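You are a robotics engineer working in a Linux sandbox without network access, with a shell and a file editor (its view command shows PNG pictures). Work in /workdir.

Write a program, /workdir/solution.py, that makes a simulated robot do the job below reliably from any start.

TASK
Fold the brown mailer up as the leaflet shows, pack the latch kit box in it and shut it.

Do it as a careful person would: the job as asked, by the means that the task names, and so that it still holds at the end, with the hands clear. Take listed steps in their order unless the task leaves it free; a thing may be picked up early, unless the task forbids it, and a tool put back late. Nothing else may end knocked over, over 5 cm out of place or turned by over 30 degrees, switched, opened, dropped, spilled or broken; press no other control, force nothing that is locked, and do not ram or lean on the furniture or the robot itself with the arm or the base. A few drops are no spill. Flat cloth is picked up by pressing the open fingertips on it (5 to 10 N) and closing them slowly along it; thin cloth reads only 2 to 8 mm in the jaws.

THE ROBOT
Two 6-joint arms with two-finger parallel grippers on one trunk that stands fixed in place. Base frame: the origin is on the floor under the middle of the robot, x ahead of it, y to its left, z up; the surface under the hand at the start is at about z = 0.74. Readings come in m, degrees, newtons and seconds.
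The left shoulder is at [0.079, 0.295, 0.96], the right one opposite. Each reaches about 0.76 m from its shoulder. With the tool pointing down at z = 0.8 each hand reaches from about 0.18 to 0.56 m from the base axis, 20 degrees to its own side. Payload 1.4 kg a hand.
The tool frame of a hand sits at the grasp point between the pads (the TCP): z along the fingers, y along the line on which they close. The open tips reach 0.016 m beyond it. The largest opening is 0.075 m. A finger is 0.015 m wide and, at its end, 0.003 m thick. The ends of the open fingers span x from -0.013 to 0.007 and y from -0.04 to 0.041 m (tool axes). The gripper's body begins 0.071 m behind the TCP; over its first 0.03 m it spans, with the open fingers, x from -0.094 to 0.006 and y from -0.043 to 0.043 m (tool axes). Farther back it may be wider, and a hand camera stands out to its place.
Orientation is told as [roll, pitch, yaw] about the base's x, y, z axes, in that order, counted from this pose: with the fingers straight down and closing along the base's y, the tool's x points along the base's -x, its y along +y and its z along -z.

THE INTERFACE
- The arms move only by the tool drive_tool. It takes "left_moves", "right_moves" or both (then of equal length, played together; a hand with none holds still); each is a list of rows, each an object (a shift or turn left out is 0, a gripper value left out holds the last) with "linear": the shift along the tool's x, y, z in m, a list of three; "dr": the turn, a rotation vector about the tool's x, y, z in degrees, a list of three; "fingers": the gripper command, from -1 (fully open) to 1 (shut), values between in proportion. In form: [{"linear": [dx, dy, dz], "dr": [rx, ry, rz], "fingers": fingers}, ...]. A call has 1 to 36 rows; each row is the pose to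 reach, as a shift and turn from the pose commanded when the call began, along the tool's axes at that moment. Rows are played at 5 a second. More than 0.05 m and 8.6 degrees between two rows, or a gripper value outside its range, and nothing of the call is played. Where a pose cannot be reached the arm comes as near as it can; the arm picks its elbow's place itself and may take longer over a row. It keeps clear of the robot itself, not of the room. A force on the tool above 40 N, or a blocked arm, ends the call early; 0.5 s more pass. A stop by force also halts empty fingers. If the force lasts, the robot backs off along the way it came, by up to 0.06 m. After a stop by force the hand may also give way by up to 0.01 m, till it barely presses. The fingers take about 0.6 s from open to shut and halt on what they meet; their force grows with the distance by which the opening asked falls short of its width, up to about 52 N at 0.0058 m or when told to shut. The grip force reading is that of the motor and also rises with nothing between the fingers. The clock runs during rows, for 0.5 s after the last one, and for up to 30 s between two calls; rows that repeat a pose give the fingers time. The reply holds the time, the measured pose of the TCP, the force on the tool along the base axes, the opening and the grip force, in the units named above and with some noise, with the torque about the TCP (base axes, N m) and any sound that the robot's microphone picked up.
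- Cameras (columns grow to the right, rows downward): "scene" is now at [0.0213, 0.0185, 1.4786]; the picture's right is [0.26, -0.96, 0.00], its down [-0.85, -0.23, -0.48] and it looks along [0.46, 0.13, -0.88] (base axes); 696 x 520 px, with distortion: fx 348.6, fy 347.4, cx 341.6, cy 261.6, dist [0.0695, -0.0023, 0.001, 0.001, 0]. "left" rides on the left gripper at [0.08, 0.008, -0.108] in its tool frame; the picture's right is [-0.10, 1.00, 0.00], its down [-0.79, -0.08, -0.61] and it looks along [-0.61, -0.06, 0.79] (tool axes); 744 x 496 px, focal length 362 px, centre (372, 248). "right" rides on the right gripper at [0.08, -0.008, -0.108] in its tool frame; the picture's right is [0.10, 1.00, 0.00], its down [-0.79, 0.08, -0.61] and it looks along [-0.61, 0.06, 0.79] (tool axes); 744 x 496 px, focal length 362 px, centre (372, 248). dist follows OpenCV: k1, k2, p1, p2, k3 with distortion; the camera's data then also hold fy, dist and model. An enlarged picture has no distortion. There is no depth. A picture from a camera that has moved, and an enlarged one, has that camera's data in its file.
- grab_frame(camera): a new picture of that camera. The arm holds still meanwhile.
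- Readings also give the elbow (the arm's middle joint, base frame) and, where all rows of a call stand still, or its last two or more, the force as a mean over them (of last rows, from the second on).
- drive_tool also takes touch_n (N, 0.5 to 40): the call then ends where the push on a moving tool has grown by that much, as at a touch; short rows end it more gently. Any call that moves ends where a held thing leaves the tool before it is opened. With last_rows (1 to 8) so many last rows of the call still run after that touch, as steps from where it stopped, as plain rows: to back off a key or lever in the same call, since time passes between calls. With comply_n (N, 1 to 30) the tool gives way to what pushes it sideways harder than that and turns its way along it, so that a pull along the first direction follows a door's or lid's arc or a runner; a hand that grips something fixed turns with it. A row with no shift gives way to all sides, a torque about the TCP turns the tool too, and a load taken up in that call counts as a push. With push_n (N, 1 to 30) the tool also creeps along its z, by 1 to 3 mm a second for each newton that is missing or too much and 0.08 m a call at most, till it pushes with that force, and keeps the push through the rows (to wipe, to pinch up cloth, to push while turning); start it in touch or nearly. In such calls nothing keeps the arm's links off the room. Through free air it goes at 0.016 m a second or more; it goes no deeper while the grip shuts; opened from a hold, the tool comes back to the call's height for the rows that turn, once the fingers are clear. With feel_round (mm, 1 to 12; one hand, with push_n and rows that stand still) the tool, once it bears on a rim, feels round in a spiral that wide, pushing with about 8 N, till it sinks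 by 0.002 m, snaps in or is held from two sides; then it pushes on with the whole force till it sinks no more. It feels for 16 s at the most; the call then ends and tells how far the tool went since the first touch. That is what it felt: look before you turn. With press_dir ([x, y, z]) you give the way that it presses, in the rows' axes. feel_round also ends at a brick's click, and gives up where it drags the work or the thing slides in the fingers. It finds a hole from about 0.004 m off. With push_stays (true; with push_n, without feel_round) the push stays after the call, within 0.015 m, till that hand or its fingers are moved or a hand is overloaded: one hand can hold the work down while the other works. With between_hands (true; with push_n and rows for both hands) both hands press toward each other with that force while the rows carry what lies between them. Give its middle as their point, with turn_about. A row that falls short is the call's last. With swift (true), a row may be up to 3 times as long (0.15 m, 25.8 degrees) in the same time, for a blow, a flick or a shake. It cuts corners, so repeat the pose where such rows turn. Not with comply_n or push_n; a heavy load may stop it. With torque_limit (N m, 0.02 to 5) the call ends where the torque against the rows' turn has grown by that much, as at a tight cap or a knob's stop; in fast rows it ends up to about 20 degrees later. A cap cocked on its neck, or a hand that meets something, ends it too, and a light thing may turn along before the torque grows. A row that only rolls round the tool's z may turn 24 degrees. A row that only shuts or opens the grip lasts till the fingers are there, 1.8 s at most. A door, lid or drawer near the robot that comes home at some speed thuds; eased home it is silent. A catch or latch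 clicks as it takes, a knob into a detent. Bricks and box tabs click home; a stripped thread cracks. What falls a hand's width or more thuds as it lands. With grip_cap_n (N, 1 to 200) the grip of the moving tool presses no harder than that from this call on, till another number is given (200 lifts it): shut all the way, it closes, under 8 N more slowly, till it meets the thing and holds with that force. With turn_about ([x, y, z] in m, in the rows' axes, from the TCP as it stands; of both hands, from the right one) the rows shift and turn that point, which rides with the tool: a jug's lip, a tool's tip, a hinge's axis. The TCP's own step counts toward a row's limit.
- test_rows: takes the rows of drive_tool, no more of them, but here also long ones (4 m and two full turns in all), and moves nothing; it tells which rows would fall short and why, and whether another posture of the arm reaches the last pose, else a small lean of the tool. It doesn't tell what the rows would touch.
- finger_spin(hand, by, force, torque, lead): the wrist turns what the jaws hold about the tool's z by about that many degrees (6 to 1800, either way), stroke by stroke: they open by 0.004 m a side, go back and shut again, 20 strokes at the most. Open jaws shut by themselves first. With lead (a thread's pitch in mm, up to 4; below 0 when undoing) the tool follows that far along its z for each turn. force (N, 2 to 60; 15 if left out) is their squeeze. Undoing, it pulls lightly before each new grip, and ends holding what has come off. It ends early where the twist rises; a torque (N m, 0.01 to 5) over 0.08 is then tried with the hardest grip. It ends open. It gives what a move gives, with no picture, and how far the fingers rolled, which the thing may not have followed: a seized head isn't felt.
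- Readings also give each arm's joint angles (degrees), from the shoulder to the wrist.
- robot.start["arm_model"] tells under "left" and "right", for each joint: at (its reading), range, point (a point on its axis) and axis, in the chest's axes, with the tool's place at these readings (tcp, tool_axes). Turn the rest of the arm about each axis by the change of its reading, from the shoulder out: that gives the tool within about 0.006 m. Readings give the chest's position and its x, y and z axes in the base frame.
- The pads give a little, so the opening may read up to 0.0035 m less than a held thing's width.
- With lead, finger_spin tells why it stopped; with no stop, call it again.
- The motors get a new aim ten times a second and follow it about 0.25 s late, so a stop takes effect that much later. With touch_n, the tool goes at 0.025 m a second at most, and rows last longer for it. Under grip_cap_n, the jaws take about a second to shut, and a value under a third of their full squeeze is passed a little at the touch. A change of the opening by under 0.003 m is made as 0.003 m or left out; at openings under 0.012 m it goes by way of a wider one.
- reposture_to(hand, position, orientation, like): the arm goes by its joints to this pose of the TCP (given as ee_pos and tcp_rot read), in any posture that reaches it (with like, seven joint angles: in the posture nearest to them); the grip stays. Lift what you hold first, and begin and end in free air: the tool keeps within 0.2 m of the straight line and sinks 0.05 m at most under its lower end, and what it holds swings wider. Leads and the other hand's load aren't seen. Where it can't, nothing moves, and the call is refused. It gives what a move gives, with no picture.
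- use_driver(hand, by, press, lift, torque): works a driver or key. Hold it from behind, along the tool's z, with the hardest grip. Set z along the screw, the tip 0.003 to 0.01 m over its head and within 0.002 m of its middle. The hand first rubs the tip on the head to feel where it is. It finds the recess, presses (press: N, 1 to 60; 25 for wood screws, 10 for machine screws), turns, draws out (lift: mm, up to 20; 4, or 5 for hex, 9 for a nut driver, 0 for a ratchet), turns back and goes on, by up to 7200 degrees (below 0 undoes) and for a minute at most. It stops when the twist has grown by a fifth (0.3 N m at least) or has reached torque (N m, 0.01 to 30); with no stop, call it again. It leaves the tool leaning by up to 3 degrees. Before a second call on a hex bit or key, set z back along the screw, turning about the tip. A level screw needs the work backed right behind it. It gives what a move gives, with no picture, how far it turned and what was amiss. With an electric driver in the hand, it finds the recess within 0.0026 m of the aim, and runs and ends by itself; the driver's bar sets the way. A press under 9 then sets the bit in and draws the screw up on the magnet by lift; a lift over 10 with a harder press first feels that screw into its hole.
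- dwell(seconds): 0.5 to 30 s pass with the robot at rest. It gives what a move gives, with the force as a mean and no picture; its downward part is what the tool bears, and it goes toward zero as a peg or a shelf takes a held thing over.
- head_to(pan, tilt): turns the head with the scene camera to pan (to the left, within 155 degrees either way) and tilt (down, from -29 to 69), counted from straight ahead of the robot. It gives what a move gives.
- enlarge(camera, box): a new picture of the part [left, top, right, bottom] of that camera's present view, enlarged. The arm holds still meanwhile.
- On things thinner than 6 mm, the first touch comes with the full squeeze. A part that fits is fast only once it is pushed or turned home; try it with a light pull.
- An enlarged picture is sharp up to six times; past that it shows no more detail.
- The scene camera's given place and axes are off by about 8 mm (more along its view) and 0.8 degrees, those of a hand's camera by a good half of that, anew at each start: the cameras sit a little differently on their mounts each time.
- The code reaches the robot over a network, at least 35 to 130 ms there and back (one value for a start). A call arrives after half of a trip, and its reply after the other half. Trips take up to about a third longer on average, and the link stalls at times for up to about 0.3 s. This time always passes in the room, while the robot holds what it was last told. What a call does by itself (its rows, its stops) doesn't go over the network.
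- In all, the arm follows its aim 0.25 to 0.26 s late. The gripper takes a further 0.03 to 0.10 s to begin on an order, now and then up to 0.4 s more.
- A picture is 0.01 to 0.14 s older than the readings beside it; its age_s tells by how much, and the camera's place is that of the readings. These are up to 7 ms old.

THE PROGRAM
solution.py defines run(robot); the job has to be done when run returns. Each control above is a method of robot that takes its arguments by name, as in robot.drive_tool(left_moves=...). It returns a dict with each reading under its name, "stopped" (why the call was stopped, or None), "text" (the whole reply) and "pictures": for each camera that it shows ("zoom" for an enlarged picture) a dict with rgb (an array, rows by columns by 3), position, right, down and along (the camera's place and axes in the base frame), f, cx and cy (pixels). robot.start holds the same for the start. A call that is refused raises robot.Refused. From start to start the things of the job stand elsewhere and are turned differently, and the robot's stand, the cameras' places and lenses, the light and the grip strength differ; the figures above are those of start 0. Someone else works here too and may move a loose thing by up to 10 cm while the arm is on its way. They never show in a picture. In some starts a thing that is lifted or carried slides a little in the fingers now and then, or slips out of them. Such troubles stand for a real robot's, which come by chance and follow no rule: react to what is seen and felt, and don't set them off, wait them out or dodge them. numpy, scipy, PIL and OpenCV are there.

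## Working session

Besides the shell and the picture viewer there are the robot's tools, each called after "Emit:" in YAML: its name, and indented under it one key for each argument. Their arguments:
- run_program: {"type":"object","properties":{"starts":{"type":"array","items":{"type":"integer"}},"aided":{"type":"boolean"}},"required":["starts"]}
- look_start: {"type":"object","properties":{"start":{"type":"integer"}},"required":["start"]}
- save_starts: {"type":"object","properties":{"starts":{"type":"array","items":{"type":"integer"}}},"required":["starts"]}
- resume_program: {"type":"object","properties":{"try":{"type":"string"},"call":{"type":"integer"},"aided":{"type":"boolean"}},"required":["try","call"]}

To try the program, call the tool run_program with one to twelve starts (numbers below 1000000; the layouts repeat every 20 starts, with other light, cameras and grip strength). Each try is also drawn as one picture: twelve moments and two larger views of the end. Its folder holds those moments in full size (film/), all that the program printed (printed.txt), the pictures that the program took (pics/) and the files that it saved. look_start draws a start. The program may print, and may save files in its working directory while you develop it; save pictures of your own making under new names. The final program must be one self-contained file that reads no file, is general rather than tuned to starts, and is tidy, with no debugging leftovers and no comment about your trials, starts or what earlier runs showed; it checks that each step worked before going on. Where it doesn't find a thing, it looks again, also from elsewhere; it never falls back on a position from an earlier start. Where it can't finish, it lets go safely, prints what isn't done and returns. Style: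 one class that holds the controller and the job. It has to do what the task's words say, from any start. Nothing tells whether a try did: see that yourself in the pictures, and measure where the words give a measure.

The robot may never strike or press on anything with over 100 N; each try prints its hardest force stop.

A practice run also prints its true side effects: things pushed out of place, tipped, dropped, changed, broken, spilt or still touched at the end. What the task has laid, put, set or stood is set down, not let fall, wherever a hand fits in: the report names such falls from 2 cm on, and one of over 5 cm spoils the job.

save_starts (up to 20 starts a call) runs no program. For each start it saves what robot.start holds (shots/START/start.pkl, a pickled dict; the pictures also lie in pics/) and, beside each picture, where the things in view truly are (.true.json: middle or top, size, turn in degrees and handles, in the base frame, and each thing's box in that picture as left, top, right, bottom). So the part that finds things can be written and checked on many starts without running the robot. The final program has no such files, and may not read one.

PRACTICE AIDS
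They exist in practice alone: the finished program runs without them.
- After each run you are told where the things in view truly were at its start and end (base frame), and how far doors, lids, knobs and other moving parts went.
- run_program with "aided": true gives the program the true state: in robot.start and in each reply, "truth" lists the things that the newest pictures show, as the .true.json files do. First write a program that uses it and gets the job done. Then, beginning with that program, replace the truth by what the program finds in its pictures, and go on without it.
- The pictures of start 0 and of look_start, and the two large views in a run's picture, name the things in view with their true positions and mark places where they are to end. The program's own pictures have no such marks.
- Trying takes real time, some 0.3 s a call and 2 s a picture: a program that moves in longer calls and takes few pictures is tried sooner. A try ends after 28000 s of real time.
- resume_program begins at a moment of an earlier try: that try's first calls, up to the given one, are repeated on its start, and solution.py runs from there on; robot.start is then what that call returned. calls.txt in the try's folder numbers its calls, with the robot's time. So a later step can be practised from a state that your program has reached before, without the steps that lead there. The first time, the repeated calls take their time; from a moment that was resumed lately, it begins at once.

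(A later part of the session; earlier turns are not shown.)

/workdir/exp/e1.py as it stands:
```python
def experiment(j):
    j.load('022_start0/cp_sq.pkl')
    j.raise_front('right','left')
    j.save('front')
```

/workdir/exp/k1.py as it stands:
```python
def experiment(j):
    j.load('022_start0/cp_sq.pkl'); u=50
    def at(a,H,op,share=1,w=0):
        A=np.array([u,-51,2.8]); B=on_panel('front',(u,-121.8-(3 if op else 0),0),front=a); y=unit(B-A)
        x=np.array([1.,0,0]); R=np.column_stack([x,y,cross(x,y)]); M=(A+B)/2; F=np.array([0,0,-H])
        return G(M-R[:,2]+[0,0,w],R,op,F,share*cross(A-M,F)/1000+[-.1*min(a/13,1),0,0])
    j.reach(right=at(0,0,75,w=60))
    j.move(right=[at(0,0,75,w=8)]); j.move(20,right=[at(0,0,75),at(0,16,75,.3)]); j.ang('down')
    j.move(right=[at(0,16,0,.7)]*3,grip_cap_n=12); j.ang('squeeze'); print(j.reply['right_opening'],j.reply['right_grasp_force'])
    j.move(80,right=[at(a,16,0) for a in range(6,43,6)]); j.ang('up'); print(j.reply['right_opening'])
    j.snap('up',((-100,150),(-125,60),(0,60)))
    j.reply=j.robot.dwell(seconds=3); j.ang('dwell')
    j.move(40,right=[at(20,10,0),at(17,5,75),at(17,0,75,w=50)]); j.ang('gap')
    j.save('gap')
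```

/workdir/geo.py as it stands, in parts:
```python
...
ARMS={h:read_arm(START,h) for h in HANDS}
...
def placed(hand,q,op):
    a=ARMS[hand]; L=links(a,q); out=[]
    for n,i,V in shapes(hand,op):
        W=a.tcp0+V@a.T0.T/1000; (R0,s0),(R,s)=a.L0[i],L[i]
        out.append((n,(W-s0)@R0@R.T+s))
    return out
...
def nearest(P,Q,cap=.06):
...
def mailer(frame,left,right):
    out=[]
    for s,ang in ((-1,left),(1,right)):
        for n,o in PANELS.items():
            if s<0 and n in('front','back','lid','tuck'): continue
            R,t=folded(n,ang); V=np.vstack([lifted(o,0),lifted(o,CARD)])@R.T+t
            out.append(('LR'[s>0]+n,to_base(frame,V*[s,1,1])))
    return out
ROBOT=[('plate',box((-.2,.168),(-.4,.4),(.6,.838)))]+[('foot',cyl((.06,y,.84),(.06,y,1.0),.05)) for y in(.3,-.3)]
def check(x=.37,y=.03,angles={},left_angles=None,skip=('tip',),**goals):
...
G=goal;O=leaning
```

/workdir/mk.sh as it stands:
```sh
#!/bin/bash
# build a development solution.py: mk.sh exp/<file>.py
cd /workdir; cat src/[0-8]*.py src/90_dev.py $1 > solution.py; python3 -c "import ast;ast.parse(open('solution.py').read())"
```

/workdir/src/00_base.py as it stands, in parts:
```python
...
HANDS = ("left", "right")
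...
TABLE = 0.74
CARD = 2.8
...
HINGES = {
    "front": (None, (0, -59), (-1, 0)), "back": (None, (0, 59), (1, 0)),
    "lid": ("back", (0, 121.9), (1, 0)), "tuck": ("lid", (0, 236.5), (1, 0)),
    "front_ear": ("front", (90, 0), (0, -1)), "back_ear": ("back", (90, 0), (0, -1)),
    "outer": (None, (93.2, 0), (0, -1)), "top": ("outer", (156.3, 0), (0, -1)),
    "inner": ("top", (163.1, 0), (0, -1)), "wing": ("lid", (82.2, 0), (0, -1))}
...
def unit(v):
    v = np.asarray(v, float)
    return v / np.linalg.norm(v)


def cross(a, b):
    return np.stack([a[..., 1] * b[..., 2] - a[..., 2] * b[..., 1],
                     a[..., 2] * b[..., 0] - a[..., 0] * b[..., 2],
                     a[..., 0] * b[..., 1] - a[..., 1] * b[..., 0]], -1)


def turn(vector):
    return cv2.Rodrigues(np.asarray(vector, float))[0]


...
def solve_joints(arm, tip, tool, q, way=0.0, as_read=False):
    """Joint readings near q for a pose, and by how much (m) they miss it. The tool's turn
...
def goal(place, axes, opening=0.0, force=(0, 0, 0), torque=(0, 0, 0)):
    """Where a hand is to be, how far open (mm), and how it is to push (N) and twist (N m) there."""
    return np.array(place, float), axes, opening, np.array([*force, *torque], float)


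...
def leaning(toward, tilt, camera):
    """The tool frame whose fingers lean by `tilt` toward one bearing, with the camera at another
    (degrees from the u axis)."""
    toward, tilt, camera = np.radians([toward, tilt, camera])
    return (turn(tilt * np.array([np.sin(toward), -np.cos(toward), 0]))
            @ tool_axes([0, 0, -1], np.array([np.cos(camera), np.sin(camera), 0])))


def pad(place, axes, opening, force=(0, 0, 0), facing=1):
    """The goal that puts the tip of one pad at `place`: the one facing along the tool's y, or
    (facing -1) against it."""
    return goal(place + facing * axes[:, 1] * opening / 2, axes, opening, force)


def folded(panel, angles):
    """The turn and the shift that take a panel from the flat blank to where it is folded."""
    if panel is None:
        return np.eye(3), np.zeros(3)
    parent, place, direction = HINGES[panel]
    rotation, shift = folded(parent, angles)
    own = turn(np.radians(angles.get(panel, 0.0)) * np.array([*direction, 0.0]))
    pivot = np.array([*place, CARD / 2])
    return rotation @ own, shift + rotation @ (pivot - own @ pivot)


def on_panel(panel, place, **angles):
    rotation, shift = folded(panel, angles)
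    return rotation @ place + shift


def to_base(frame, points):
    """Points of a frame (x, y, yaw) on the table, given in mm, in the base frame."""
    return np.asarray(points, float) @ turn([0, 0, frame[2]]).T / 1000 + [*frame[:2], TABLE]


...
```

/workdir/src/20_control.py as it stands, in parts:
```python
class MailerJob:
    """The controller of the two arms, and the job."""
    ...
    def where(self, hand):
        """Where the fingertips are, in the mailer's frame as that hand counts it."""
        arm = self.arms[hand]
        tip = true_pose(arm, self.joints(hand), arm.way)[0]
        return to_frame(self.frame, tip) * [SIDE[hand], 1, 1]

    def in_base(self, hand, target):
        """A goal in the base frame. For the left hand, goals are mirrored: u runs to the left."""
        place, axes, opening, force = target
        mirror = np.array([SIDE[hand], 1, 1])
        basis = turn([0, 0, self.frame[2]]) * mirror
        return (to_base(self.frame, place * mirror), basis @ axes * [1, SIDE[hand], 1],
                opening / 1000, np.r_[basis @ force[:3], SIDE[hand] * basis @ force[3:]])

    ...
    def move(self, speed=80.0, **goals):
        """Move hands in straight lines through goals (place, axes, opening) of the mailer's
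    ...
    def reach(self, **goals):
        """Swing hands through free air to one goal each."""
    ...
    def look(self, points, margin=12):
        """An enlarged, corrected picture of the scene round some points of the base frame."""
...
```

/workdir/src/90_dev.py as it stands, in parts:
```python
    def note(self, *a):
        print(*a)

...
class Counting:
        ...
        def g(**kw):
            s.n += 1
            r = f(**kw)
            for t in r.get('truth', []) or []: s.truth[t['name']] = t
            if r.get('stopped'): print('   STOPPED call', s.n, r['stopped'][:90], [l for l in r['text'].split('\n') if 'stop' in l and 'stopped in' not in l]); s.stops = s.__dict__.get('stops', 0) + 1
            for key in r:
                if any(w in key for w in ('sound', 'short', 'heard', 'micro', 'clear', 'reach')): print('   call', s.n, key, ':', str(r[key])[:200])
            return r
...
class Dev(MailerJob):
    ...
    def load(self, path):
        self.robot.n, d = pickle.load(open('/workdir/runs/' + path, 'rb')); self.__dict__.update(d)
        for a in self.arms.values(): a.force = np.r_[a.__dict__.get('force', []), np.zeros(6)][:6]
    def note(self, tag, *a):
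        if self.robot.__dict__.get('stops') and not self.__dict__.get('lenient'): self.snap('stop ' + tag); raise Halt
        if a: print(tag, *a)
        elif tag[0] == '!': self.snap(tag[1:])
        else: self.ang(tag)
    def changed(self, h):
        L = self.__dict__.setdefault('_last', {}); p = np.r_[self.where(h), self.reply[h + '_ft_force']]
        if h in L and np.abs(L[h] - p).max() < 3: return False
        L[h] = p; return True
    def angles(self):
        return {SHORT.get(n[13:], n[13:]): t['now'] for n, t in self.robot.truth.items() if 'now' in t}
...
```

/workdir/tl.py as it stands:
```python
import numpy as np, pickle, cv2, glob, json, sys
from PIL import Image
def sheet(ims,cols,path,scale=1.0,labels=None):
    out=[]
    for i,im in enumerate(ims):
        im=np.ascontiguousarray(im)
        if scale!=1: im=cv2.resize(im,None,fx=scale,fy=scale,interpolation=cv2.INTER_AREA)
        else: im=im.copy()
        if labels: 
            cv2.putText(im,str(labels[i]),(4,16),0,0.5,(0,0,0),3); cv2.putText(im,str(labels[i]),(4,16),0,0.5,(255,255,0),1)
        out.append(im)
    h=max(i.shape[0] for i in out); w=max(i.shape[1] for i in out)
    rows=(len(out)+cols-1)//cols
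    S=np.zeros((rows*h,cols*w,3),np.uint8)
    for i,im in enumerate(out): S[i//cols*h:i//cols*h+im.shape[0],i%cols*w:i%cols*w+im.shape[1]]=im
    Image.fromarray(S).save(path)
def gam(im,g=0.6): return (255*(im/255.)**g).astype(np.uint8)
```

Emit:
resume_program:
  try: "022_start0"
  call: 111
  aided: true

```text
start 0: the program ran to its end; ended at 176 s after 8 calls; force stops 0; side effects: none; picture: runs/035_start0/film.png
truly, at the start (base frame, m): brown mailer middle [0.375, 0.164, 0.741], turned -127.0 degrees; latch kit box middle [0.454, -0.119, 0.754], turned -2.0 degrees; brown mailer inside top [0.379, 0.162, 0.743], turned -127.0 degrees; brown mailer front wall middle [0.303, 0.218, 0.741], turned to 0.0 degrees (shut 90.0, open 0.0); brown mailer left front ear middle [0.373, 0.311, 0.741], turned to -0.0 degrees (shut 90.0, open 0.0); brown mailer left outer wall middle [0.45, 0.264, 0.741], turned to -0.0 degrees (shut 90.0, open 0.0); brown mailer right front ear middle [0.234, 0.124, 0.741], turned to -0.0 degrees (shut 90.0, open 0.0); brown mailer right outer wall middle [0.301, 0.064, 0.741], turned to -0.0 degrees (shut 90.0, open 0.0); brown mailer back wall middle [0.448, 0.11, 0.741], turned to -0.0 degrees (shut 90.0, open 0.0); brown mailer left wall top middle [0.471, 0.292, 0.741], turned to 0.0 degrees (shut 90.0, open 0.0); brown mailer left back ear middle [0.516, 0.204, 0.741], turned to 0.0 degrees (shut 90.0, open 0.0); brown mailer right wall top middle [0.28, 0.036, 0.741], turned to 0.0 degrees (shut 90.0, open 0.0); brown mailer left inner wall middle [0.491, 0.32, 0.741], turned to 0.0 degrees (shut 90.0, open 0.0); brown mailer right back ear middle [0.378, 0.018, 0.741], turned to 0.0 degrees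 (shut 90.0, open 0.0); brown mailer right inner wall middle [0.259, 0.008, 0.741], turned to 0.0 degrees (shut 90.0, open 0.0); brown mailer lid middle [0.519, 0.057, 0.741], turned to -0.0 degrees (shut 90.0, open 0.0)
truly, at the end (base frame, m): brown mailer middle [0.357, 0.027, 0.742], turned -93.0 degrees; brown mailer inside top [0.36, 0.027, 0.743], turned -93.0 degrees; brown mailer front wall middle [0.267, 0.032, 0.746], turned to 8.3 degrees (shut 90.0, open 0.0); brown mailer right front ear middle [0.262, -0.084, 0.746], turned to 0.0 degrees (shut 90.0, open 0.0); brown mailer right outer wall middle [0.35, -0.098, 0.742], turned to 0.2 degrees (shut 90.0, open 0.0); brown mailer right wall top middle [0.348, -0.133, 0.742], turned to 0.3 degrees (shut 90.0, open 0.0); brown mailer left front ear middle [0.274, 0.148, 0.746], turned to 0.0 degrees (shut 90.0, open 0.0); brown mailer right inner wall middle [0.347, -0.167, 0.742], turned to -0.1 degrees (shut 90.0, open 0.0); brown mailer back wall middle [0.447, 0.023, 0.742], turned to -0.1 degrees (shut 90.0, open 0.0); brown mailer right back ear middle [0.44, -0.093, 0.742], turned to 0.1 degrees (shut 90.0, open 0.0); brown mailer left outer wall middle [0.363, 0.152, 0.742], turned to 0.2 degrees (shut 90.0, open 0.0); brown mailer left wall top middle [0.365, 0.187, 0.742], turned to 0.3 degrees (shut 90.0, open 0.0); brown mailer left back ear middle [0.451, 0.139, 0.742], turned to 0.1 degrees (shut 90.0, open 0.0); brown mailer left inner wall middle [0.366, 0.221, 0.742], turned to -0.0 degrees (shut 90.0, open 0.0); brown mailer lid middle [0.536, 0.018, 0.742], turned to 0.0 degrees (shut 90.0, open 0.0); brown mailer right lid wing middle [0.531, -0.087, 0.742], turned to 0.1 degrees (shut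 90.0, open 0.0)
truly, parts that move: brown mailer front wall turns from 90 (shut) to 0 (open) degrees: 0 at the start, 0 to 8.4 on the way, 8.3 at the end; brown mailer left front ear turns from 90 (shut) to 0 (open) degrees: -0 at the start, -0 to -0 on the way, 0 at the end; brown mailer left outer wall turns from 90 (shut) to 0 (open) degrees: -0 at the start, -0 to 0.2 on the way, 0.2 at the end; brown mailer right front ear turns from 90 (shut) to 0 (open) degrees: -0 at the start, -0 to -0 on the way, 0 at the end; brown mailer right outer wall turns from 90 (shut) to 0 (open) degrees: -0 at the start, -0 to 0.8 on the way, 0.2 at the end; brown mailer back wall turns from 90 (shut) to 0 (open) degrees: -0 at the start, -0.1 to -0 on the way, -0.1 at the end; brown mailer left wall top turns from 90 (shut) to 0 (open) degrees: 0 at the start, 0 to 0.4 on the way, 0.3 at the end; brown mailer left back ear turns from 90 (shut) to 0 (open) degrees: 0 at the start, 0 to 0.1 on the way, 0.1 at the end
[down]  | 6 1 1 y-0 t0 | r:53 -90 -1 F(-1 -1 16)
[squeeze]  | 6 1 1 y-0 t0 |
0.071 10.7
[up] F=8.4 | 6 2 2 y-0 t0 | r:52 -75 16 F(-0 -1 14)
0.0538
[up] F=8.4 | 6 2 1 y-0 t0 |
[dwell] F=8.4 | 5 -3 2 y-0 t0 | r:47 -66 1 F(-1 2 10)
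[gap] F=8.3 | 9 -4 2 y-1 t0 | r:51 -91 60 F(-1 1 -1)
CHECKPOINT gap call 119 t 176.1
```

```bash
cd /workdir
python3 - <<'E'
s=open('/workdir/src/00_base.py').read()
s=s.replace('''def folded(panel, angles):''','''def poke(place, normal, axes, force=(0, 0, 0)):
    """The goal in which the shut fingers' end, coming along `normal`, meets a face at `place`."""
    middle = place - normal * (np.abs(normal @ axes) @ [5.5, 3.0, 0.0])
    return goal(middle + axes @ [5.5, 0, -1], axes, 0, force)


def folded(panel, angles):''')
open('/workdir/src/00_base.py','w').write(s)
s=open('/workdir/geo.py').read()
s+='''
def score(h,g,angles,left_angles=None,other=None,x=.36,y=.03,skip=('tip',),ignore=()):
    """least margins: (miss, joint margin deg, table, robot, card, hands), names"""
    j=MailerJob.__new__(MailerJob); j.frame=np.array([x,y,-np.pi/2]); a=ARMS[h]
    q,miss=solve_joints(a,*j.in_base(h,g)[:2],a.at)
    if miss>.001: return None
    P=placed(h,q,g[2]); z=min(W[:,2].min()-TABLE for n,W in P if n not in('tip','finger'))
    if z<.004: return None
    M=[p for p in mailer(j.frame,{**angles,**(left_angles or {})},angles) if p[1][:,2].max()>TABLE+.004 and p[0] not in ignore]
    r=nearest(P,ROBOT,.03); m=nearest([p for p in P if p[0] not in skip],M,.03); d=nearest(P,other,.04) if other else (.04,'')
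    return np.array([np.degrees(np.minimum(q-a.limits[:,0],a.limits[:,1]-q).min()),z*1000,r[0]*1000,m[0]*1000,d[0]*1000]),m[1]
def parts(h,g,x=.36,y=.03):
    j=MailerJob.__new__(MailerJob); j.frame=np.array([x,y,-np.pi/2]); a=ARMS[h]
    return placed(h,solve_joints(a,*j.in_base(h,g)[:2],a.at)[0],g[2])
def scan(hands,steps,cands,top=12,cap=(15,20,20,12,25),**kw):
    """steps(cand) -> list of (goal, angles, left_angles); rank by the worst capped margin"""
    from multiprocessing import Pool
    global _job
    def _job(c):
        worst=np.full(5,99.); name=''
        for h in hands:
            for g,A,B,*o in steps(c):
                if h=='left' and B is not None: A,B=({**A,**B},A)
                s=score(h,g,A,B,other=o[0].get(h) if o else None,**kw)
                if s is None: return None
                if s[0][3]<worst[3]: name=s[1]
                worst=np.minimum(worst,s[0])
                if worst.min()<=0: return None
        m=np.minimum(worst/cap,1); return m.min()+.1*m.mean(),c,worst,name
    with Pool() as p: R=[r for r in p.map(_call,cands,chunksize=4) if r]
    R.sort(key=lambda r:-r[0]); print(len(R),'of',len(cands),' margins: joint table robot card hands')
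    for r in R[:top]: print(r[1],r[2].round(0),r[3])
def _call(c): return _job(c)
import itertools
'''
open('/workdir/geo.py','w').write(s)
E
nproc; cat > o.py <<'E'
from geo import *
HOLD={'right':parts('left',G((30,36,3.5),O(180,45,0))),'left':parts('right',G((30,36,3.5),O(180,45,0)))}
def steps(c):
    t,l,cam,u=c; R=O(t,l,cam); out=[(poke(np.array([u,-113,4.]),np.array([0,0,-1.])*0,R),{'front':18},None,HOLD)]
    for a in (45,90,115,140):
        n=folded('front',{'front':a})[0][:,2]
        out.append((poke(on_panel('front',(u,-110,0),front=a),n,R),{'front':a},None,HOLD))
    return out
for h in HANDS: scan([h],steps,list(itertools.product((110,125,140,155),(35,45,55),range(-180,180,30),(70,))))
E
time OMP_NUM_THREADS=1 python3 o.py
```

```text
2
4 of 144  margins: joint table robot card hands
(155, 35, 0, 70) [13. 50. 11.  2. 40.] finger/Rfront
(155, 35, -30, 70) [16. 45.  2.  3. 40.] finger/Rfront
(140, 35, -150, 70) [ 5. 36.  4.  1. 40.] finger/Lfront_ear
(155, 35, -150, 70) [10. 26. 17.  0. 40.] finger/Lfront_ear
4 of 144  margins: joint table robot card hands
(155, 35, 0, 70) [24. 51. 11.  3. 40.] finger/Rfront
(140, 35, -150, 70) [12. 36.  4.  2. 40.] finger/Rfront_ear
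(155, 35, -150, 70) [16. 27. 17.  1. 40.] finger/Rfront_ear
(155, 35, -30, 70) [26. 46.  2.  4. 40.] finger/Rfront
real	0m1.671s
user	0m2.361s
sys	0m0.109s
```

```bash
cd /workdir; cat > o.py <<'E'
from geo import *
HOLD={'right':parts('left',G((40,36,3.5),O(180,45,0))),'left':parts('right',G((40,36,3.5),O(180,45,0)))}
def at(a,t,lean,u,op):
    R=turn([np.radians(t),0,0])@O(180,lean,0); b=np.radians(max(90-t,a) if a>90-t else 90-t)
    b=np.radians(max(90-t,a))
    return pad(on_panel('front',(u,-121.8,0),front=a)+12*np.array([0,np.cos(b),-np.sin(b)]),R,op,facing=-1)
for t,lean,u,op in ((25,15,65,70),(30,15,65,70),(25,25,65,70),(25,0,65,70),(25,15,65,40)):
    print(t,lean,u,op)
    for a in (17,60,100,140): print('  ',a,check(.36,.03,{'front':a},left=G((40,36,3.5),O(180,45,0)),right=at(a,t,lean,u,op)).split('|',1)[1])
def pl(a,u=55):
    A=np.array([u,-54,2.8]); B=on_panel('front',(u,-121.8,0),front=a); y=unit(B-A)
    x=np.array([1.,0,0]); R=np.column_stack([x,y,cross(x,y)])
    return G((A+B)/2-R[:,2],R,70)
for a in (0,20,36): print(check(.36,.03,left=G((40,36,3.5),O(180,45,0)),right=pl(a,65)))
E
python3 o.py
```

```text
25 15 65 70
   17  r [ 63  22 135  -4 104 -34] z 83:body rob 11:finger/plate card 12:finger/Rfront | hands 66:body/finger
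   60  r [ 58  17 130   5 102 -38] z 120:body rob 50:finger/plate card 14:finger/Rfront | hands 54:body/finger
   100  r [ 53  19 124   8 100 -43] z 128:body rob 60:- card 17:finger/Rfront | hands 46:body/finger
   140  r [ 49  25 121   5  98 -46] z 112:body rob 60:- card 24:finger/Rfront | hands 30:body/body
30 15 65 70
   17  r [ 65  22 137  -8 109 -34] z 80:body rob 5:finger/plate card 12:finger/Rfront | hands 76:body/finger
   60  r [ 60  16 133   1 107 -38] z 117:body rob 43:finger/plate card 14:finger/Rfront | hands 61:body/finger
   100  r [ 55  18 128   2 105 -43] z 124:body rob 60:- card 17:finger/Rfront | hands 50:body/finger
   140  r [ 51  24 125  -1 102 -46] z 108:body rob 60:- card 25:finger/Rfront | hands 34:body/finger
25 25 65 70
   17  r [ 59  18 145 -18  97 -38] z 79:body rob 9:finger/plate card 11:finger/Rfront | hands 79:body/finger
   60  r [ 54  12 139  -7  94 -42] z 116:body rob 50:finger/plate card 13:finger/Rfront | hands 69:body/finger
   100  r [ 49  15 133  -4  91 -47] z 124:body rob 60:- card 16:finger/Rfront | hands 62:body/finger
   140  r [ 45  21 129  -6  88 -50] z 107:body rob 60:- card 23:finger/Rfront | hands 51:body/body
25 0 65 70
   17  r [ 66  31 118  18 113 -26] z 86:body rob 19:finger/plate card 13:finger/Rfront | hands 54:body/finger
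   60  r [ 62  28 114  25 112 -31] z 123:body rob 50:finger/plate card 16:finger/Rfront | hands 30:body/finger
   100  r [ 57  29 109  27 111 -36] z 131:body rob 60:- card 18:finger/Rfront | hands 18:body/body
   140  r [ 53  34 105  24 110 -39] z 115:body rob 60:- card 26:finger/Rfront | hands 0:body/body
25 15 65 40
   17  r [ 65  22 137  -5 105 -32] z 77:body rob 11:finger/plate card 12:finger/Rfront | hands 92:body/finger
   60  r [ 60  17 132   4 103 -36] z 114:body rob 50:finger/plate card 15:finger/Rfront | hands 69:body/finger
   100  r [ 55  19 127   6 101 -41] z 122:body rob 60:- card 17:finger/Rfront | hands 47:body/finger
   140  r [ 51  25 123   3  99 -45] z 106:body rob 60:- card 25:finger/Rfront | hands 30:body/finger
l [ 22  36 117   5  49 -60] z 26:camera rob 60:- card 60:- | r [ 57  38 106  33  92 -33] z 91:body rob 40:finger/plate card 60:- | hands 11:body/l4
l [ 22  36 117   5  49 -60] z 26:camera rob 60:- card 60:- | r [ 50  47  89  54  78 -41] z 89:body rob 60:- card 60:- | hands 0:body/l4
l [ 22  36 117   5  49 -60] z 26:camera rob 60:- card 60:- | r [ 45  59  70  74  68 -49] z 78:body rob 60:- card 60:- | hands 0:finger/l4
```

```bash
cd /workdir; cat > src/40_fold.py <<'E'

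    # ---- Folding ----

    def hold(self, hand, u, v, force):
        """Pin the card to the table with shut fingers."""
        axes = leaning(180, 45, 0)
        self.move(150, **{hand: [goal((u + 30, v, 90), axes), goal((u, v, 12), axes)]})
        self.move(30, **{hand: [goal((u, v, 3.5), axes), goal((u, v, 3.5), axes, 0, (0, 0, -force))]})
        self.held = (u, v)

    def release(self, hand):
        axes, (u, v) = leaning(180, 45, 0), self.held
        self.move(40, **{hand: [goal((u, v, 3.5), axes), goal((u, v, 15), axes)]})
        self.move(150, **{hand: [goal((u + 40, v, 100), axes)]})

    def prise(self, hand, panel, edge, camera, angle=36):
        """Crease a flat panel with one hand, so that it keeps a gap: one fingertip pins the card
        behind the crease, the other pad squeezes the panel's edge and is swung up."""
        _, crease, direction = HINGES[panel]
        outward = np.array([-direction[1], direction[0], 0.0])
        length = (np.array([*edge, 0]) - [*crease, 0]) @ outward
        pin = np.array([*edge, CARD]) - (length + 70.5 - max(length, 60)) * outward

        def at(a, press, opening, rise=0.0):
            end = on_panel(panel, (*edge, 0), **{panel: a}) + (3 * outward if opening == 75 else 0)
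            across = unit(end - pin)
            x = np.array([*direction, 0.0]) * np.sign(np.dot(direction, camera))
            y = across * np.sign(cross(x, across)[2]) * -1
            axes, middle = np.column_stack([x, y, cross(x, y)]), (pin + end) / 2
            twist = cross(pin - middle, np.array([0, 0, -press / 1000])) * (0.3 if opening == 75 else 1)
            return goal(middle - axes[:, 2] + [0, 0, rise], axes, opening, (0, 0, -press),
                        twist + 0.1 * min(a / 13, 1) * np.array([*direction, 0]))

        span = np.linalg.norm(pin[:2] - edge)
        for _ in range(4):
            self.move(150, **{hand: [at(0, 0, 75, 50), at(0, 0, 75, 8)]})
            self.move(20, **{hand: [at(0, 0, 75), at(0, 16, 75)]})
            self.move(**{hand: [at(0, 16, span - 5)] * 3}, grip_cap_n=12)
            self.move(**{hand: [at(a, 16, span - 5) for a in range(6, angle + 1, 6)]})
            opening = self.reply[hand + "_opening"] * 1000
            self.note(f"prise {opening:.1f}")
            place, axes = at(angle, 0, 75)[:2]
            self.move(60, **{hand: [at(angle, 6, 75), goal(place, axes, 75), goal(place + [0, 0, 40], axes, 75)]},
                      grip_cap_n=200)
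            self.note("gap")
            if opening > span - 3.5:
                return

    def sweep(self, hand, path, angles, push, limit=2.0):
        """Push a panel round its crease. `path` gives the hand's goal and the panel's axes at
        an angle; the push is adapted to how far the soft wrist stays behind."""
        extra = np.zeros(3)
        for first, last in zip(angles, angles[1:]):
            goals = []
            for angle in np.linspace(first, last, 3)[1:]:
                target, axes = path(angle)
                goals.append(goal(*target[:3], axes @ (extra + [0, 0, push])))
            self.move(50, **{hand: goals})
            extra = np.clip(extra + 0.1 * axes.T @ (target[0] - self.where(hand)), -limit, limit)
            self.note(f"{last} {axes.T @ (target[0] - self.where(hand))}")

    def raise_front(self, hand, other):
        axes = turn([np.radians(25), 0, 0]) @ leaning(180, 18, 0)

        def at(angle, off=0.0):
            slope = np.radians(max(65, angle))
            face = folded("front", {"front": angle})[0]
            place = (on_panel("front", (65, -121.8, 0), front=angle)
                     + 12 * np.array([0, np.cos(slope), -np.sin(slope)]) - off * face[:, 2])
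            return pad(place, axes, 40, facing=-1), face

        self.reach(**{hand: goal((60, -88, 70), leaning(0, 0, 0), 75)})
        self.prise(hand, "front", (55, -121.8), (1, 0))
        self.locate()
        start = at(17)[0][0]
        self.move(150, **{hand: [goal(start + [0, -18, 50], axes, 40)]})
        self.reach(**{other: goal((70, 36, 100), leaning(180, 45, 0))})
        self.hold(other, 40, 36, 17)
        self.move(**{hand: [goal(start + [0, -12, 3], axes, 40)]})
        self.move(20, **{hand: [goal(start, axes, 40, (0, 2, 0))]})
        self.note("in")
        self.sweep(hand, at, [17, 30, 45, 60, 75, 90, 105, 120, 130, 138, 138], 3.5)
        self.reply = self.robot.dwell(seconds=15)
        self.note("!over")
        self.move(60, **{hand: [at(b)[0] for b in range(120, 69, -10)]})
        self.move(**{hand: [goal(at(70)[0][0] + [0, -5, 60], axes, 40)]})
        self.note("!front")
E
python3 - <<'E'
s=open('/workdir/src/90_dev.py').read()
s=s.replace("    def changed(self, h):",'''    def locate(self):
        self.robot.truth = {}; self.look(to_base(self.frame, [(-200,-120,0),(200,200,100)]), 0)
        m = self.robot.truth['brown mailer']; yaw = np.radians(m['yaw'])
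        self.frame = np.array([*(np.array(m['centre']) - turn([0,0,yaw]) @ [.006,.001,0])[:2], yaw])
        print('  located', self.frame*[1000,1000,57.3])
    def changed(self, h):''')
open('/workdir/src/90_dev.py','w').write(s)
E
python3 - <<'E'
import pickle,numpy as np
S=pickle.load(open('/workdir/runs/022_start0/shots.pkl','rb'))
print(S[-1][2],S[-1][3]['brown mailer'])
E
./mk.sh exp/e1.py
```

```text
[ 0.36174665  0.03616405 -1.6032844 ] {'name': 'brown mailer', 'centre': [0.363, 0.03, 0.742], 'size': [0.186, 0.118, 0.003], 'yaw': -92.0, 'tilt': 0, 'foot_top_z': [0.74, 0.743]}
```

Emit:
resume_program:
  try: "022_start0"
  call: 111
  aided: true

```text
start 0: the program ran to its end; ended at 245 s after 43 calls; force stops 0; side effects: spares mailer is still touched; picture: runs/036_start0/film.png
truly, at the start (base frame, m): brown mailer middle [0.375, 0.164, 0.741], turned -127.0 degrees; latch kit box middle [0.454, -0.119, 0.754], turned -2.0 degrees; brown mailer inside top [0.379, 0.162, 0.743], turned -127.0 degrees; brown mailer front wall middle [0.303, 0.218, 0.741], turned to 0.0 degrees (shut 90.0, open 0.0); brown mailer left front ear middle [0.373, 0.311, 0.741], turned to -0.0 degrees (shut 90.0, open 0.0); brown mailer left outer wall middle [0.45, 0.264, 0.741], turned to -0.0 degrees (shut 90.0, open 0.0); brown mailer right front ear middle [0.234, 0.124, 0.741], turned to -0.0 degrees (shut 90.0, open 0.0); brown mailer right outer wall middle [0.301, 0.064, 0.741], turned to -0.0 degrees (shut 90.0, open 0.0); brown mailer back wall middle [0.448, 0.11, 0.741], turned to -0.0 degrees (shut 90.0, open 0.0); brown mailer left wall top middle [0.471, 0.292, 0.741], turned to 0.0 degrees (shut 90.0, open 0.0); brown mailer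 left back ear middle [0.516, 0.204, 0.741], turned to 0.0 degrees (shut 90.0, open 0.0); brown mailer right wall top middle [0.28, 0.036, 0.741], turned to 0.0 degrees (shut 90.0, open 0.0); brown mailer left inner wall middle [0.491, 0.32, 0.741], turned to 0.0 degrees (shut 90.0, open 0.0); brown mailer right back ear middle [0.378, 0.018, 0.741], turned to 0.0 degrees (shut 90.0, open 0.0); brown mailer right inner wall middle [0.259, 0.008, 0.741], turned to 0.0 degrees (shut 90.0, open 0.0); brown mailer lid middle [0.519, 0.057, 0.741], turned to -0.0 degrees (shut 90.0, open 0.0)
truly, at the end (base frame, m): brown mailer middle [0.361, 0.03, 0.741], turned -92.0 degrees; latch kit box middle [0.551, -0.234, 0.754], turned 60.0 degrees; brown mailer inside top [0.365, 0.03, 0.743], turned -92.0 degrees; brown mailer back wall middle [0.452, 0.027, 0.741], turned to 0.0 degrees (shut 90.0, open 0.0); brown mailer left outer wall middle [0.365, 0.155, 0.742], turned to 0.2 degrees (shut 90.0, open 0.0); brown mailer left back ear middle [0.454, 0.143, 0.742], turned to 0.1 degrees (shut 90.0, open 0.0); brown mailer left wall top middle [0.366, 0.19, 0.742], turned to 0.2 degrees (shut 90.0, open 0.0); brown mailer right front ear middle [0.271, -0.083, 0.753], turned to 0.0 degrees (shut 90.0, open 0.0); brown mailer front wall middle [0.273, 0.033, 0.754], turned to 22.7 degrees (shut 90.0, open 0.0); brown mailer left front ear middle [0.278, 0.149, 0.753], turned to 0.0 degrees (shut 90.0, open 0.0); brown mailer left inner wall middle [0.367, 0.224, 0.742], turned to -0.0 degrees (shut 90.0, open 0.0); brown mailer lid middle [0.541, 0.024, 0.742], turned to -0.0 degrees (shut 90.0, open 0.0); brown mailer left lid wing middle [0.544, 0.13, 0.742], turned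 to 0.1 degrees (shut 90.0, open 0.0); brown mailer right outer wall middle [0.357, -0.095, 0.742], turned to 0.1 degrees (shut 90.0, open 0.0); brown mailer right back ear middle [0.447, -0.089, 0.742], turned to 0.0 degrees (shut 90.0, open 0.0); brown mailer right lid wing middle [0.538, -0.081, 0.742], turned to 0.1 degrees (shut 90.0, open 0.0)
truly, parts that move: brown mailer front wall turns from 90 (shut) to 0 (open) degrees: 0 at the start, 0 to 53.3 on the way, 22.7 at the end; brown mailer left front ear turns from 90 (shut) to 0 (open) degrees: -0 at the start, -0 to -0 on the way, 0 at the end; brown mailer left outer wall turns from 90 (shut) to 0 (open) degrees: -0 at the start, -0 to 0.2 on the way, 0.2 at the end; brown mailer right front ear turns from 90 (shut) to 0 (open) degrees: -0 at the start, -0 to -0 on the way, 0 at the end; brown mailer right outer wall turns from 90 (shut) to 0 (open) degrees: -0 at the start, -0 to 0.1 on the way, 0.1 at the end; brown mailer back wall turns from 90 (shut) to 0 (open) degrees: -0 at the start, -0 to -0 on the way, 0 at the end; brown mailer left wall top turns from 90 (shut) to 0 (open) degrees: 0 at the start, 0 to 0.4 on the way, 0.2 at the end; brown mailer left back ear turns from 90 (shut) to 0 (open) degrees: 0 at the start, 0 to 0.1 on the way, 0.1 at the end
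[prise 66.3] F=37 | 6 1 1 y-0 t0 | r:57 -82 17 F(-0 -2 12)
[gap] F=13 | 6 1 2 y-0 t0 | r:56 -81 58 F(-0 0 -0)
[prise 65.0] F=48 | 6 1 1 y-0 t0 | r:57 -81 17 F(1 -1 15)
[gap] F=20 | 6 1 2 y-0 t0 | r:56 -83 58 F(-0 0 -0)
[prise 66.0] F=47 | 6 0 1 y-0 t0 | r:56 -81 17 F(1 -2 14)
[gap] F=20 | 6 0 2 y-0 t0 | r:55 -82 59 F(-1 1 -1)
[prise 64.5] F=53 | 6 -1 1 y-0 t0 | r:58 -81 16 F(2 -1 14)
[gap] F=23 | 6 -1 2 y-0 t0 | r:55 -82 61 F(-0 -0 -1)
  located [360.2  36.  -92. ]
   call 138 right hand out of reach, approached as far as the arm can : row 1 (row 1: the arm would meet the robot's body; short by 0.02 m and 1.0 degrees)
   call 139 right hand out of reach, approached as far as the arm can : row 1 (row 1: the arm would meet the robot's body; short by 0.01 m and 1.0 degrees)
[in] F=23 | 6 1 1 y0 t0 | l:44 34 -0 F(1 0 20) r:66 -113 64 F(-1 0 0)
[30 [ 10.6  -5.8 -15.7]] F=23 | 6 1 1 y0 t0 | r:54 -78 40 F(-0 -0 -1)
[45 [-0.7 -2.5 -8.9]] F=23 | 6 1 1 y0 t0 | r:66 -73 47 F(0 0 -1)
[60 [-1.9  0.6 -7.9]] F=23 | 6 1 1 y0 t0 | r:67 -62 57 F(0 0 -0)
[75 [-0.3  3.8 -8.3]] F=23 | 6 1 1 y0 t0 | r:65 -48 64 F(1 -0 -0)
[90 [-4.7  2.7 -6.1]] F=23 | 6 1 1 y0 t0 | r:70 -36 63 F(1 -1 -1)
[105 [-1.2  4.3 -5.1]] F=23 | 6 1 1 y0 t0 | r:66 -23 62 F(1 -1 2)
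[120 [-2.7 -0.4 -3.2]] F=23 | 6 1 1 y0 t0 | r:68 -14 53 F(1 -0 1)
[130 [-2.7 -1.4 -2.2]] F=23 | 6 1 1 y0 t0 | r:68 -9 47 F(1 -1 0)
[138 [ 0.  -0.2 -2.1]] F=23 | 6 1 1 y0 t0 | r:65 -3 43 F(1 -1 0)
[138 [ 0.  -0.2 -2.2]] F=23 | 6 1 1 y0 t0 |
[over] F=23 | 6 1 1 y0 t0 |
[front] F=23 | 6 1 1 y0 t0 | r:65 -65 116 F(2 -0 -0)
CHECKPOINT front call 154 t 244.7
```

```bash
cd /workdir; python3 - <<'E'
s=open('/workdir/src/40_fold.py').read()
a=s.index("        for _ in range(4):\n            self.move(150, **{hand: [at(0, 0, 75, 50)")
s=s[:a]+'''        for _ in range(2):
            self.move(150, **{hand: [at(0, 0, 75, 50), at(0, 0, 75, 8)]})
            self.move(20, **{hand: [at(0, 0, 75), at(0, 16, 75)]})
            self.move(**{hand: [at(0, 16, span - 5)] * 3}, grip_cap_n=12)
            self.move(**{hand: [at(a, 16, span - 5) for a in range(6, angle + 1, 6)]})
            self.note(f"prise {self.reply[hand + '_opening'] * 1000:.1f} {self.reply[hand + '_grasp_force']}")
            place, axes = at(angle, 0, 75)[:2]
            self.move(60, **{hand: [at(angle, 6, 75), goal(place, axes, 75), goal(place + [0, 0, 40], axes, 75)]},
                      grip_cap_n=200)

    def sweep(self, hand, path, angles, limit=2.0):
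        """Push a panel round its crease. `path` gives the hand's goal and the panel's axes at
        an angle; the push is adapted to how far the soft wrist stays behind."""
        extra = np.zeros(3)
        for first, last in zip(angles, angles[1:]):
            goals = []
            for angle in np.linspace(first, last, 3)[1:]:
                target, axes = path(angle)
                goals.append(goal(*target[:3], target[3][:3] + axes @ extra))
            self.move(50, **{hand: goals})
            extra = np.clip(extra + 0.1 * axes.T @ (target[0] - self.where(hand)), -limit, limit)
            self.note(f"{last} {axes.T @ (target[0] - self.where(hand))}")

    def raise_front(self, hand, other):
        axes = turn([np.radians(12), 0, 0]) @ leaning(180, 15, 0)

        def at(angle, push=1.0):
            slope = np.radians(max(78, angle))
            face = folded("front", {"front": angle})[0]
            place = (on_panel("front", (65, -121.8, 0), front=angle)
                     + 12 * np.array([0, np.cos(slope), -np.sin(slope)]))
            force = push * face @ [0, np.interp(angle, (20, 70), (3.5, 0)), 3.5]
            return pad(place, axes, 40, force, facing=-1), face

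        self.reach(**{hand: goal((60, -88, 70), leaning(0, 0, 0), 75)})
        self.prise(hand, "front", (55, -121.8), (1, 0))
        self.locate()
        start = at(20)[0][0]
        self.move(150, **{hand: [goal(start + [0, -8, 50], axes, 40)]})
        self.reach(**{other: goal((70, 36, 100), leaning(180, 45, 0))})
        self.hold(other, 40, 36, 17)
        self.move(**{hand: [goal(start + [0, -8, 0], axes, 40)]})
        self.move(20, **{hand: [goal(start, axes, 40, (0, 3, 0))]})
        self.note("in")
        self.sweep(hand, at, [20, 30, 45, 60, 75, 90, 105, 120, 130, 138, 138])
        self.reply = self.robot.dwell(seconds=15)
        self.note("!over")
        self.move(60, **{hand: [at(b, (b - 70) / 70)[0] for b in range(120, 69, -10)]})
        self.move(**{hand: [goal(at(70)[0][0] + [0, -5, 60], axes, 40)]})
        self.note("!front")
'''
open('/workdir/src/40_fold.py','w').write(s)
E
./mk.sh exp/e1.py
```

```text
(no output)
```

Emit:
resume_program:
  try: "022_start0"
  call: 111
  aided: true

```text
start 0: the program ran to its end; ended at 223 s after 33 calls; force stops 0; side effects: spares mailer is still touched; picture: runs/037_start0/film.png
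truly, at the start (base frame, m): brown mailer middle [0.375, 0.164, 0.741], turned -127.0 degrees; latch kit box middle [0.454, -0.119, 0.754], turned -2.0 degrees; brown mailer inside top [0.379, 0.162, 0.743], turned -127.0 degrees; brown mailer front wall middle [0.303, 0.218, 0.741], turned to 0.0 degrees (shut 90.0, open 0.0); brown mailer left front ear middle [0.373, 0.311, 0.741], turned to -0.0 degrees (shut 90.0, open 0.0); brown mailer left outer wall middle [0.45, 0.264, 0.741], turned to -0.0 degrees (shut 90.0, open 0.0); brown mailer right front ear middle [0.234, 0.124, 0.741], turned to -0.0 degrees (shut 90.0, open 0.0); brown mailer right outer wall middle [0.301, 0.064, 0.741], turned to -0.0 degrees (shut 90.0, open 0.0); brown mailer back wall middle [0.448, 0.11, 0.741], turned to -0.0 degrees (shut 90.0, open 0.0); brown mailer left wall top middle [0.471, 0.292, 0.741], turned to 0.0 degrees (shut 90.0, open 0.0); brown mailer left back ear middle [0.516, 0.204, 0.741], turned to 0.0 degrees (shut 90.0, open 0.0); brown mailer right wall top middle [0.28, 0.036, 0.741], turned to 0.0 degrees (shut 90.0, open 0.0); brown mailer left inner wall middle [0.491, 0.32, 0.741], turned to 0.0 degrees (shut 90.0, open 0.0); brown mailer right back ear middle [0.378, 0.018, 0.741], turned to 0.0 degrees (shut 90.0, open 0.0); brown mailer right inner wall middle [0.259, 0.008, 0.741], turned to 0.0 degrees (shut 90.0, open 0.0); brown mailer lid middle [0.519, 0.057, 0.741], turned to -0.0 degrees (shut 90.0, open 0.0)
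truly, at the end (base frame, m): brown mailer middle [0.366, 0.028, 0.741], turned -90.0 degrees; latch kit box middle [0.551, -0.234, 0.754], turned 60.0 degrees; brown mailer inside top [0.37, 0.028, 0.743], turned -90.0 degrees; brown mailer back wall middle [0.457, 0.029, 0.742], turned to 0.0 degrees (shut 90.0, open 0.0); brown mailer left outer wall middle [0.365, 0.153, 0.741], turned to 0.0 degrees (shut 90.0, open 0.0); brown mailer left back ear middle [0.455, 0.145, 0.742], turned to 0.1 degrees (shut 90.0, open 0.0); brown mailer front wall middle [0.302, 0.028, 0.772], turned to 79.9 degrees (shut 90.0, open 0.0); brown mailer right front ear middle [0.302, -0.088, 0.771], turned to -0.9 degrees (shut 90.0, open 0.0); brown mailer left wall top middle [0.365, 0.188, 0.742], turned to 0.3 degrees (shut 90.0, open 0.0); brown mailer left front ear middle [0.301, 0.144, 0.771], turned to -0.9 degrees (shut 90.0, open 0.0); brown mailer left inner wall middle [0.365, 0.222, 0.742], turned to -0.0 degrees (shut 90.0, open 0.0); brown mailer lid middle [0.546, 0.03, 0.742], turned to -0.0 degrees (shut 90.0, open 0.0); brown mailer left lid wing middle [0.546, 0.135, 0.742], turned to 0.1 degrees (shut 90.0, open 0.0); brown mailer right outer wall middle [0.367, -0.097, 0.742], turned to 0.1 degrees (shut 90.0, open 0.0); brown mailer right back ear middle [0.456, -0.087, 0.742], turned to 0.2 degrees (shut 90.0, open 0.0); brown mailer right wall top middle [0.367, -0.132, 0.742], turned to 0.4 degrees (shut 90.0, open 0.0)
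truly, parts that move: brown mailer front wall turns from 90 (shut) to 0 (open) degrees: 0 at the start, 0 to 134.6 on the way, 79.9 at the end; brown mailer left front ear turns from 90 (shut) to 0 (open) degrees: -0 at the start, -0.9 to -0 on the way, -0.9 at the end; brown mailer left outer wall turns from 90 (shut) to 0 (open) degrees: -0 at the start, -0 to 0.1 on the way, 0 at the end; brown mailer right front ear turns from 90 (shut) to 0 (open) degrees: -0 at the start, -0.9 to -0 on the way, -0.9 at the end; brown mailer right outer wall turns from 90 (shut) to 0 (open) degrees: -0 at the start, -0 to 0.3 on the way, 0.1 at the end; brown mailer back wall turns from 90 (shut) to 0 (open) degrees: -0 at the start, -0 to 0.1 on the way, 0 at the end; brown mailer left wall top turns from 90 (shut) to 0 (open) degrees: 0 at the start, 0 to 0.4 on the way, 0.3 at the end; brown mailer left back ear turns from 90 (shut) to 0 (open) degrees: 0 at the start, 0 to 0.1 on the way, 0.1 at the end
[prise 66.3 2.9] F=37 | 6 1 1 y-0 t0 | r:57 -82 17 F(1 -2 13)
[prise 66.3 0.0] F=45 | 6 0 1 y-0 t0 |
  located [361.2  36.  -92. ]
[in] F=18 | 6 2 1 y0 t0 | l:43 32 -0 F(-0 1 18) r:65 -96 13 F(2 -5 1)
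[30 [-0.6 -0.6 -1.4]] F=29 | 6 2 1 y0 t0 | r:66 -91 25 F(1 -4 -1)
[45 [-1.7 -1.   0.8]] F=41 | 7 3 2 y1 t0 | r:67 -82 36 F(1 -2 -4)
[60 [-4.8 -2.7  4. ]] F=50 | 8 5 2 y2 t0 | r:70 -72 43 F(1 -3 -4)
[75 [-3.9 -0.8  3.1]] F=65 | 8 5 1 y2 t0 | r:69 -57 53 F(4 -4 -0)
[90 [-1.2  1.2 -3. ]] F=85 | 8 5 1 y2 t0 | r:66 -38 58 F(3 -5 -0)
[105 [ 0.4  1.4 -0.1]] F=97 | 8 5 1 y2 t0 | r:65 -27 56 F(2 -3 0)
[120 [ 1.3  2.4 -0.6]] F=114 | 8 5 1 y2 t0 | r:64 -14 52 F(3 -3 2)
[130 [ 2.1  2.6 -1.2]] F=126 | 8 5 1 y2 t0 | r:63 -5 47 F(2 -4 3)
[138 [2.  2.8 0. ]] F=134 | 8 5 1 y2 t0 | r:63 -1 42 F(1 -3 4)
[138 [2.1 2.6 0.1]] F=134 | 8 5 1 y2 t0 |
[over] F=135 | 8 5 1 y2 t0 |
[front] F=80 | 8 5 1 y2 t0 | r:66 -65 112 F(1 0 -1)
CHECKPOINT front call 144 t 222.7
```

```bash
cd /workdir
cat > o.py <<'E'
from geo import *
H1={'left':parts('right',G((25,0,3.5),O(180,45,0),30))}; H2={'left':parts('right',G((165,0,3.5),O(180,45,0),70))}
def at(a,R):
    A={'front':82,'back':a,'lid':min(a/3,5),'wing':np.interp(a,(0,15),(18,30))}; n=folded('wing',A)[0][:,2]
    return poke(on_panel('wing',(124,188,0),**A),n,R),A
def steps(c):
    R=O(*c); out=[(G((123,188,4.5)+R@[5.5,0,-1],R),{'front':82},{'wing':0},H1)]
    for a in (15,45,90,120,142):
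        g,A=at(a,R); out.append((g,{**A,'wing':0},{'wing':A['wing']},H1 if a<=90 else H2))
    return out
import geo
def steps2(c): return [(g,{**A,**B},{k:A.get(k,0) for k in B},H) for g,A,B,H in steps(c)]
scan(['left'],steps2,list(itertools.product((150,165,180,195),(50,55,60,65),(-120,-105,-90,-75,-60,60,90,120))),cap=(15,10,20,3,25))
R=O(170,58,-100)
for a in (15,45,90,120,142):
    g,A=at(a,R); print(a,check(.36,.03,{**A,'wing':0},{'wing':A['wing']},left=g,right=G((25,0,3.5),O(180,45,0),30) if a<=90 else G((165,0,3.5),O(180,45,0),70)))
E
python3 o.py
```

```text
35 of 128  margins: joint table robot card hands
(150, 50, -120) [17. 35. 27.  5. 40.] finger/Lwing
(165, 50, -120) [30. 19. 30. 10. 40.] finger/Lwing
(165, 50, -105) [30. 35. 30.  9. 40.] finger/Lwing
(165, 50, -90) [30. 36. 26.  9. 40.] finger/Lwing
(165, 50, -75) [29. 35. 28.  8. 40.] finger/Lwing
(165, 50, -60) [28. 22. 30.  9. 40.] finger/Lwing
(165, 55, -105) [29. 27. 25. 10. 40.] finger/Lwing
(165, 55, -90) [29. 27. 22.  9. 40.] finger/Lwing
(165, 55, -75) [28. 23. 24.  9. 40.] finger/Lwing
(180, 50, -105) [21. 20. 30.  9. 40.] finger/Lwing
(180, 50, -90) [21. 36. 30.  9. 40.] finger/Lwing
(180, 50, -75) [24. 36. 30.  9. 40.] finger/Lwing
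15 l [-1 62 68 35 33 16] z 72:body rob 60:- card 16:finger/Lwing | r [ 35  36 119  -7  55 -45] z 26:camera rob 60:- card 28:finger/Rfront | hands 150:-
45 l [-1 47 85 34 33 16] z 122:body rob 60:- card 11:finger/Lwing | r [ 35  36 119  -7  55 -45] z 26:camera rob 60:- card 28:finger/Rfront | hands 150:-
90 l [ -2  27 114  25  33  15] z 143:body rob 60:- card 12:finger/Lwing | r [ 35  36 119  -7  55 -45] z 26:camera rob 60:- card 0:l5/Rwing | hands 131:tip/body
120 l [ -2  21 132  13  33  15] z 115:body rob 60:- card 20:finger/Lwing | r [ 14  29 129   7  46 -71] z 25:camera rob 60:- card 20:body/Rwing | hands 150:-
142 l [ -2  25 141   1  33  14] z 75:body rob 28:camera/plate card 22:finger/Lwing | r [ 14  29 129   7  46 -71] z 25:camera rob 60:- card 26:finger/Rwing | hands 150:-
```

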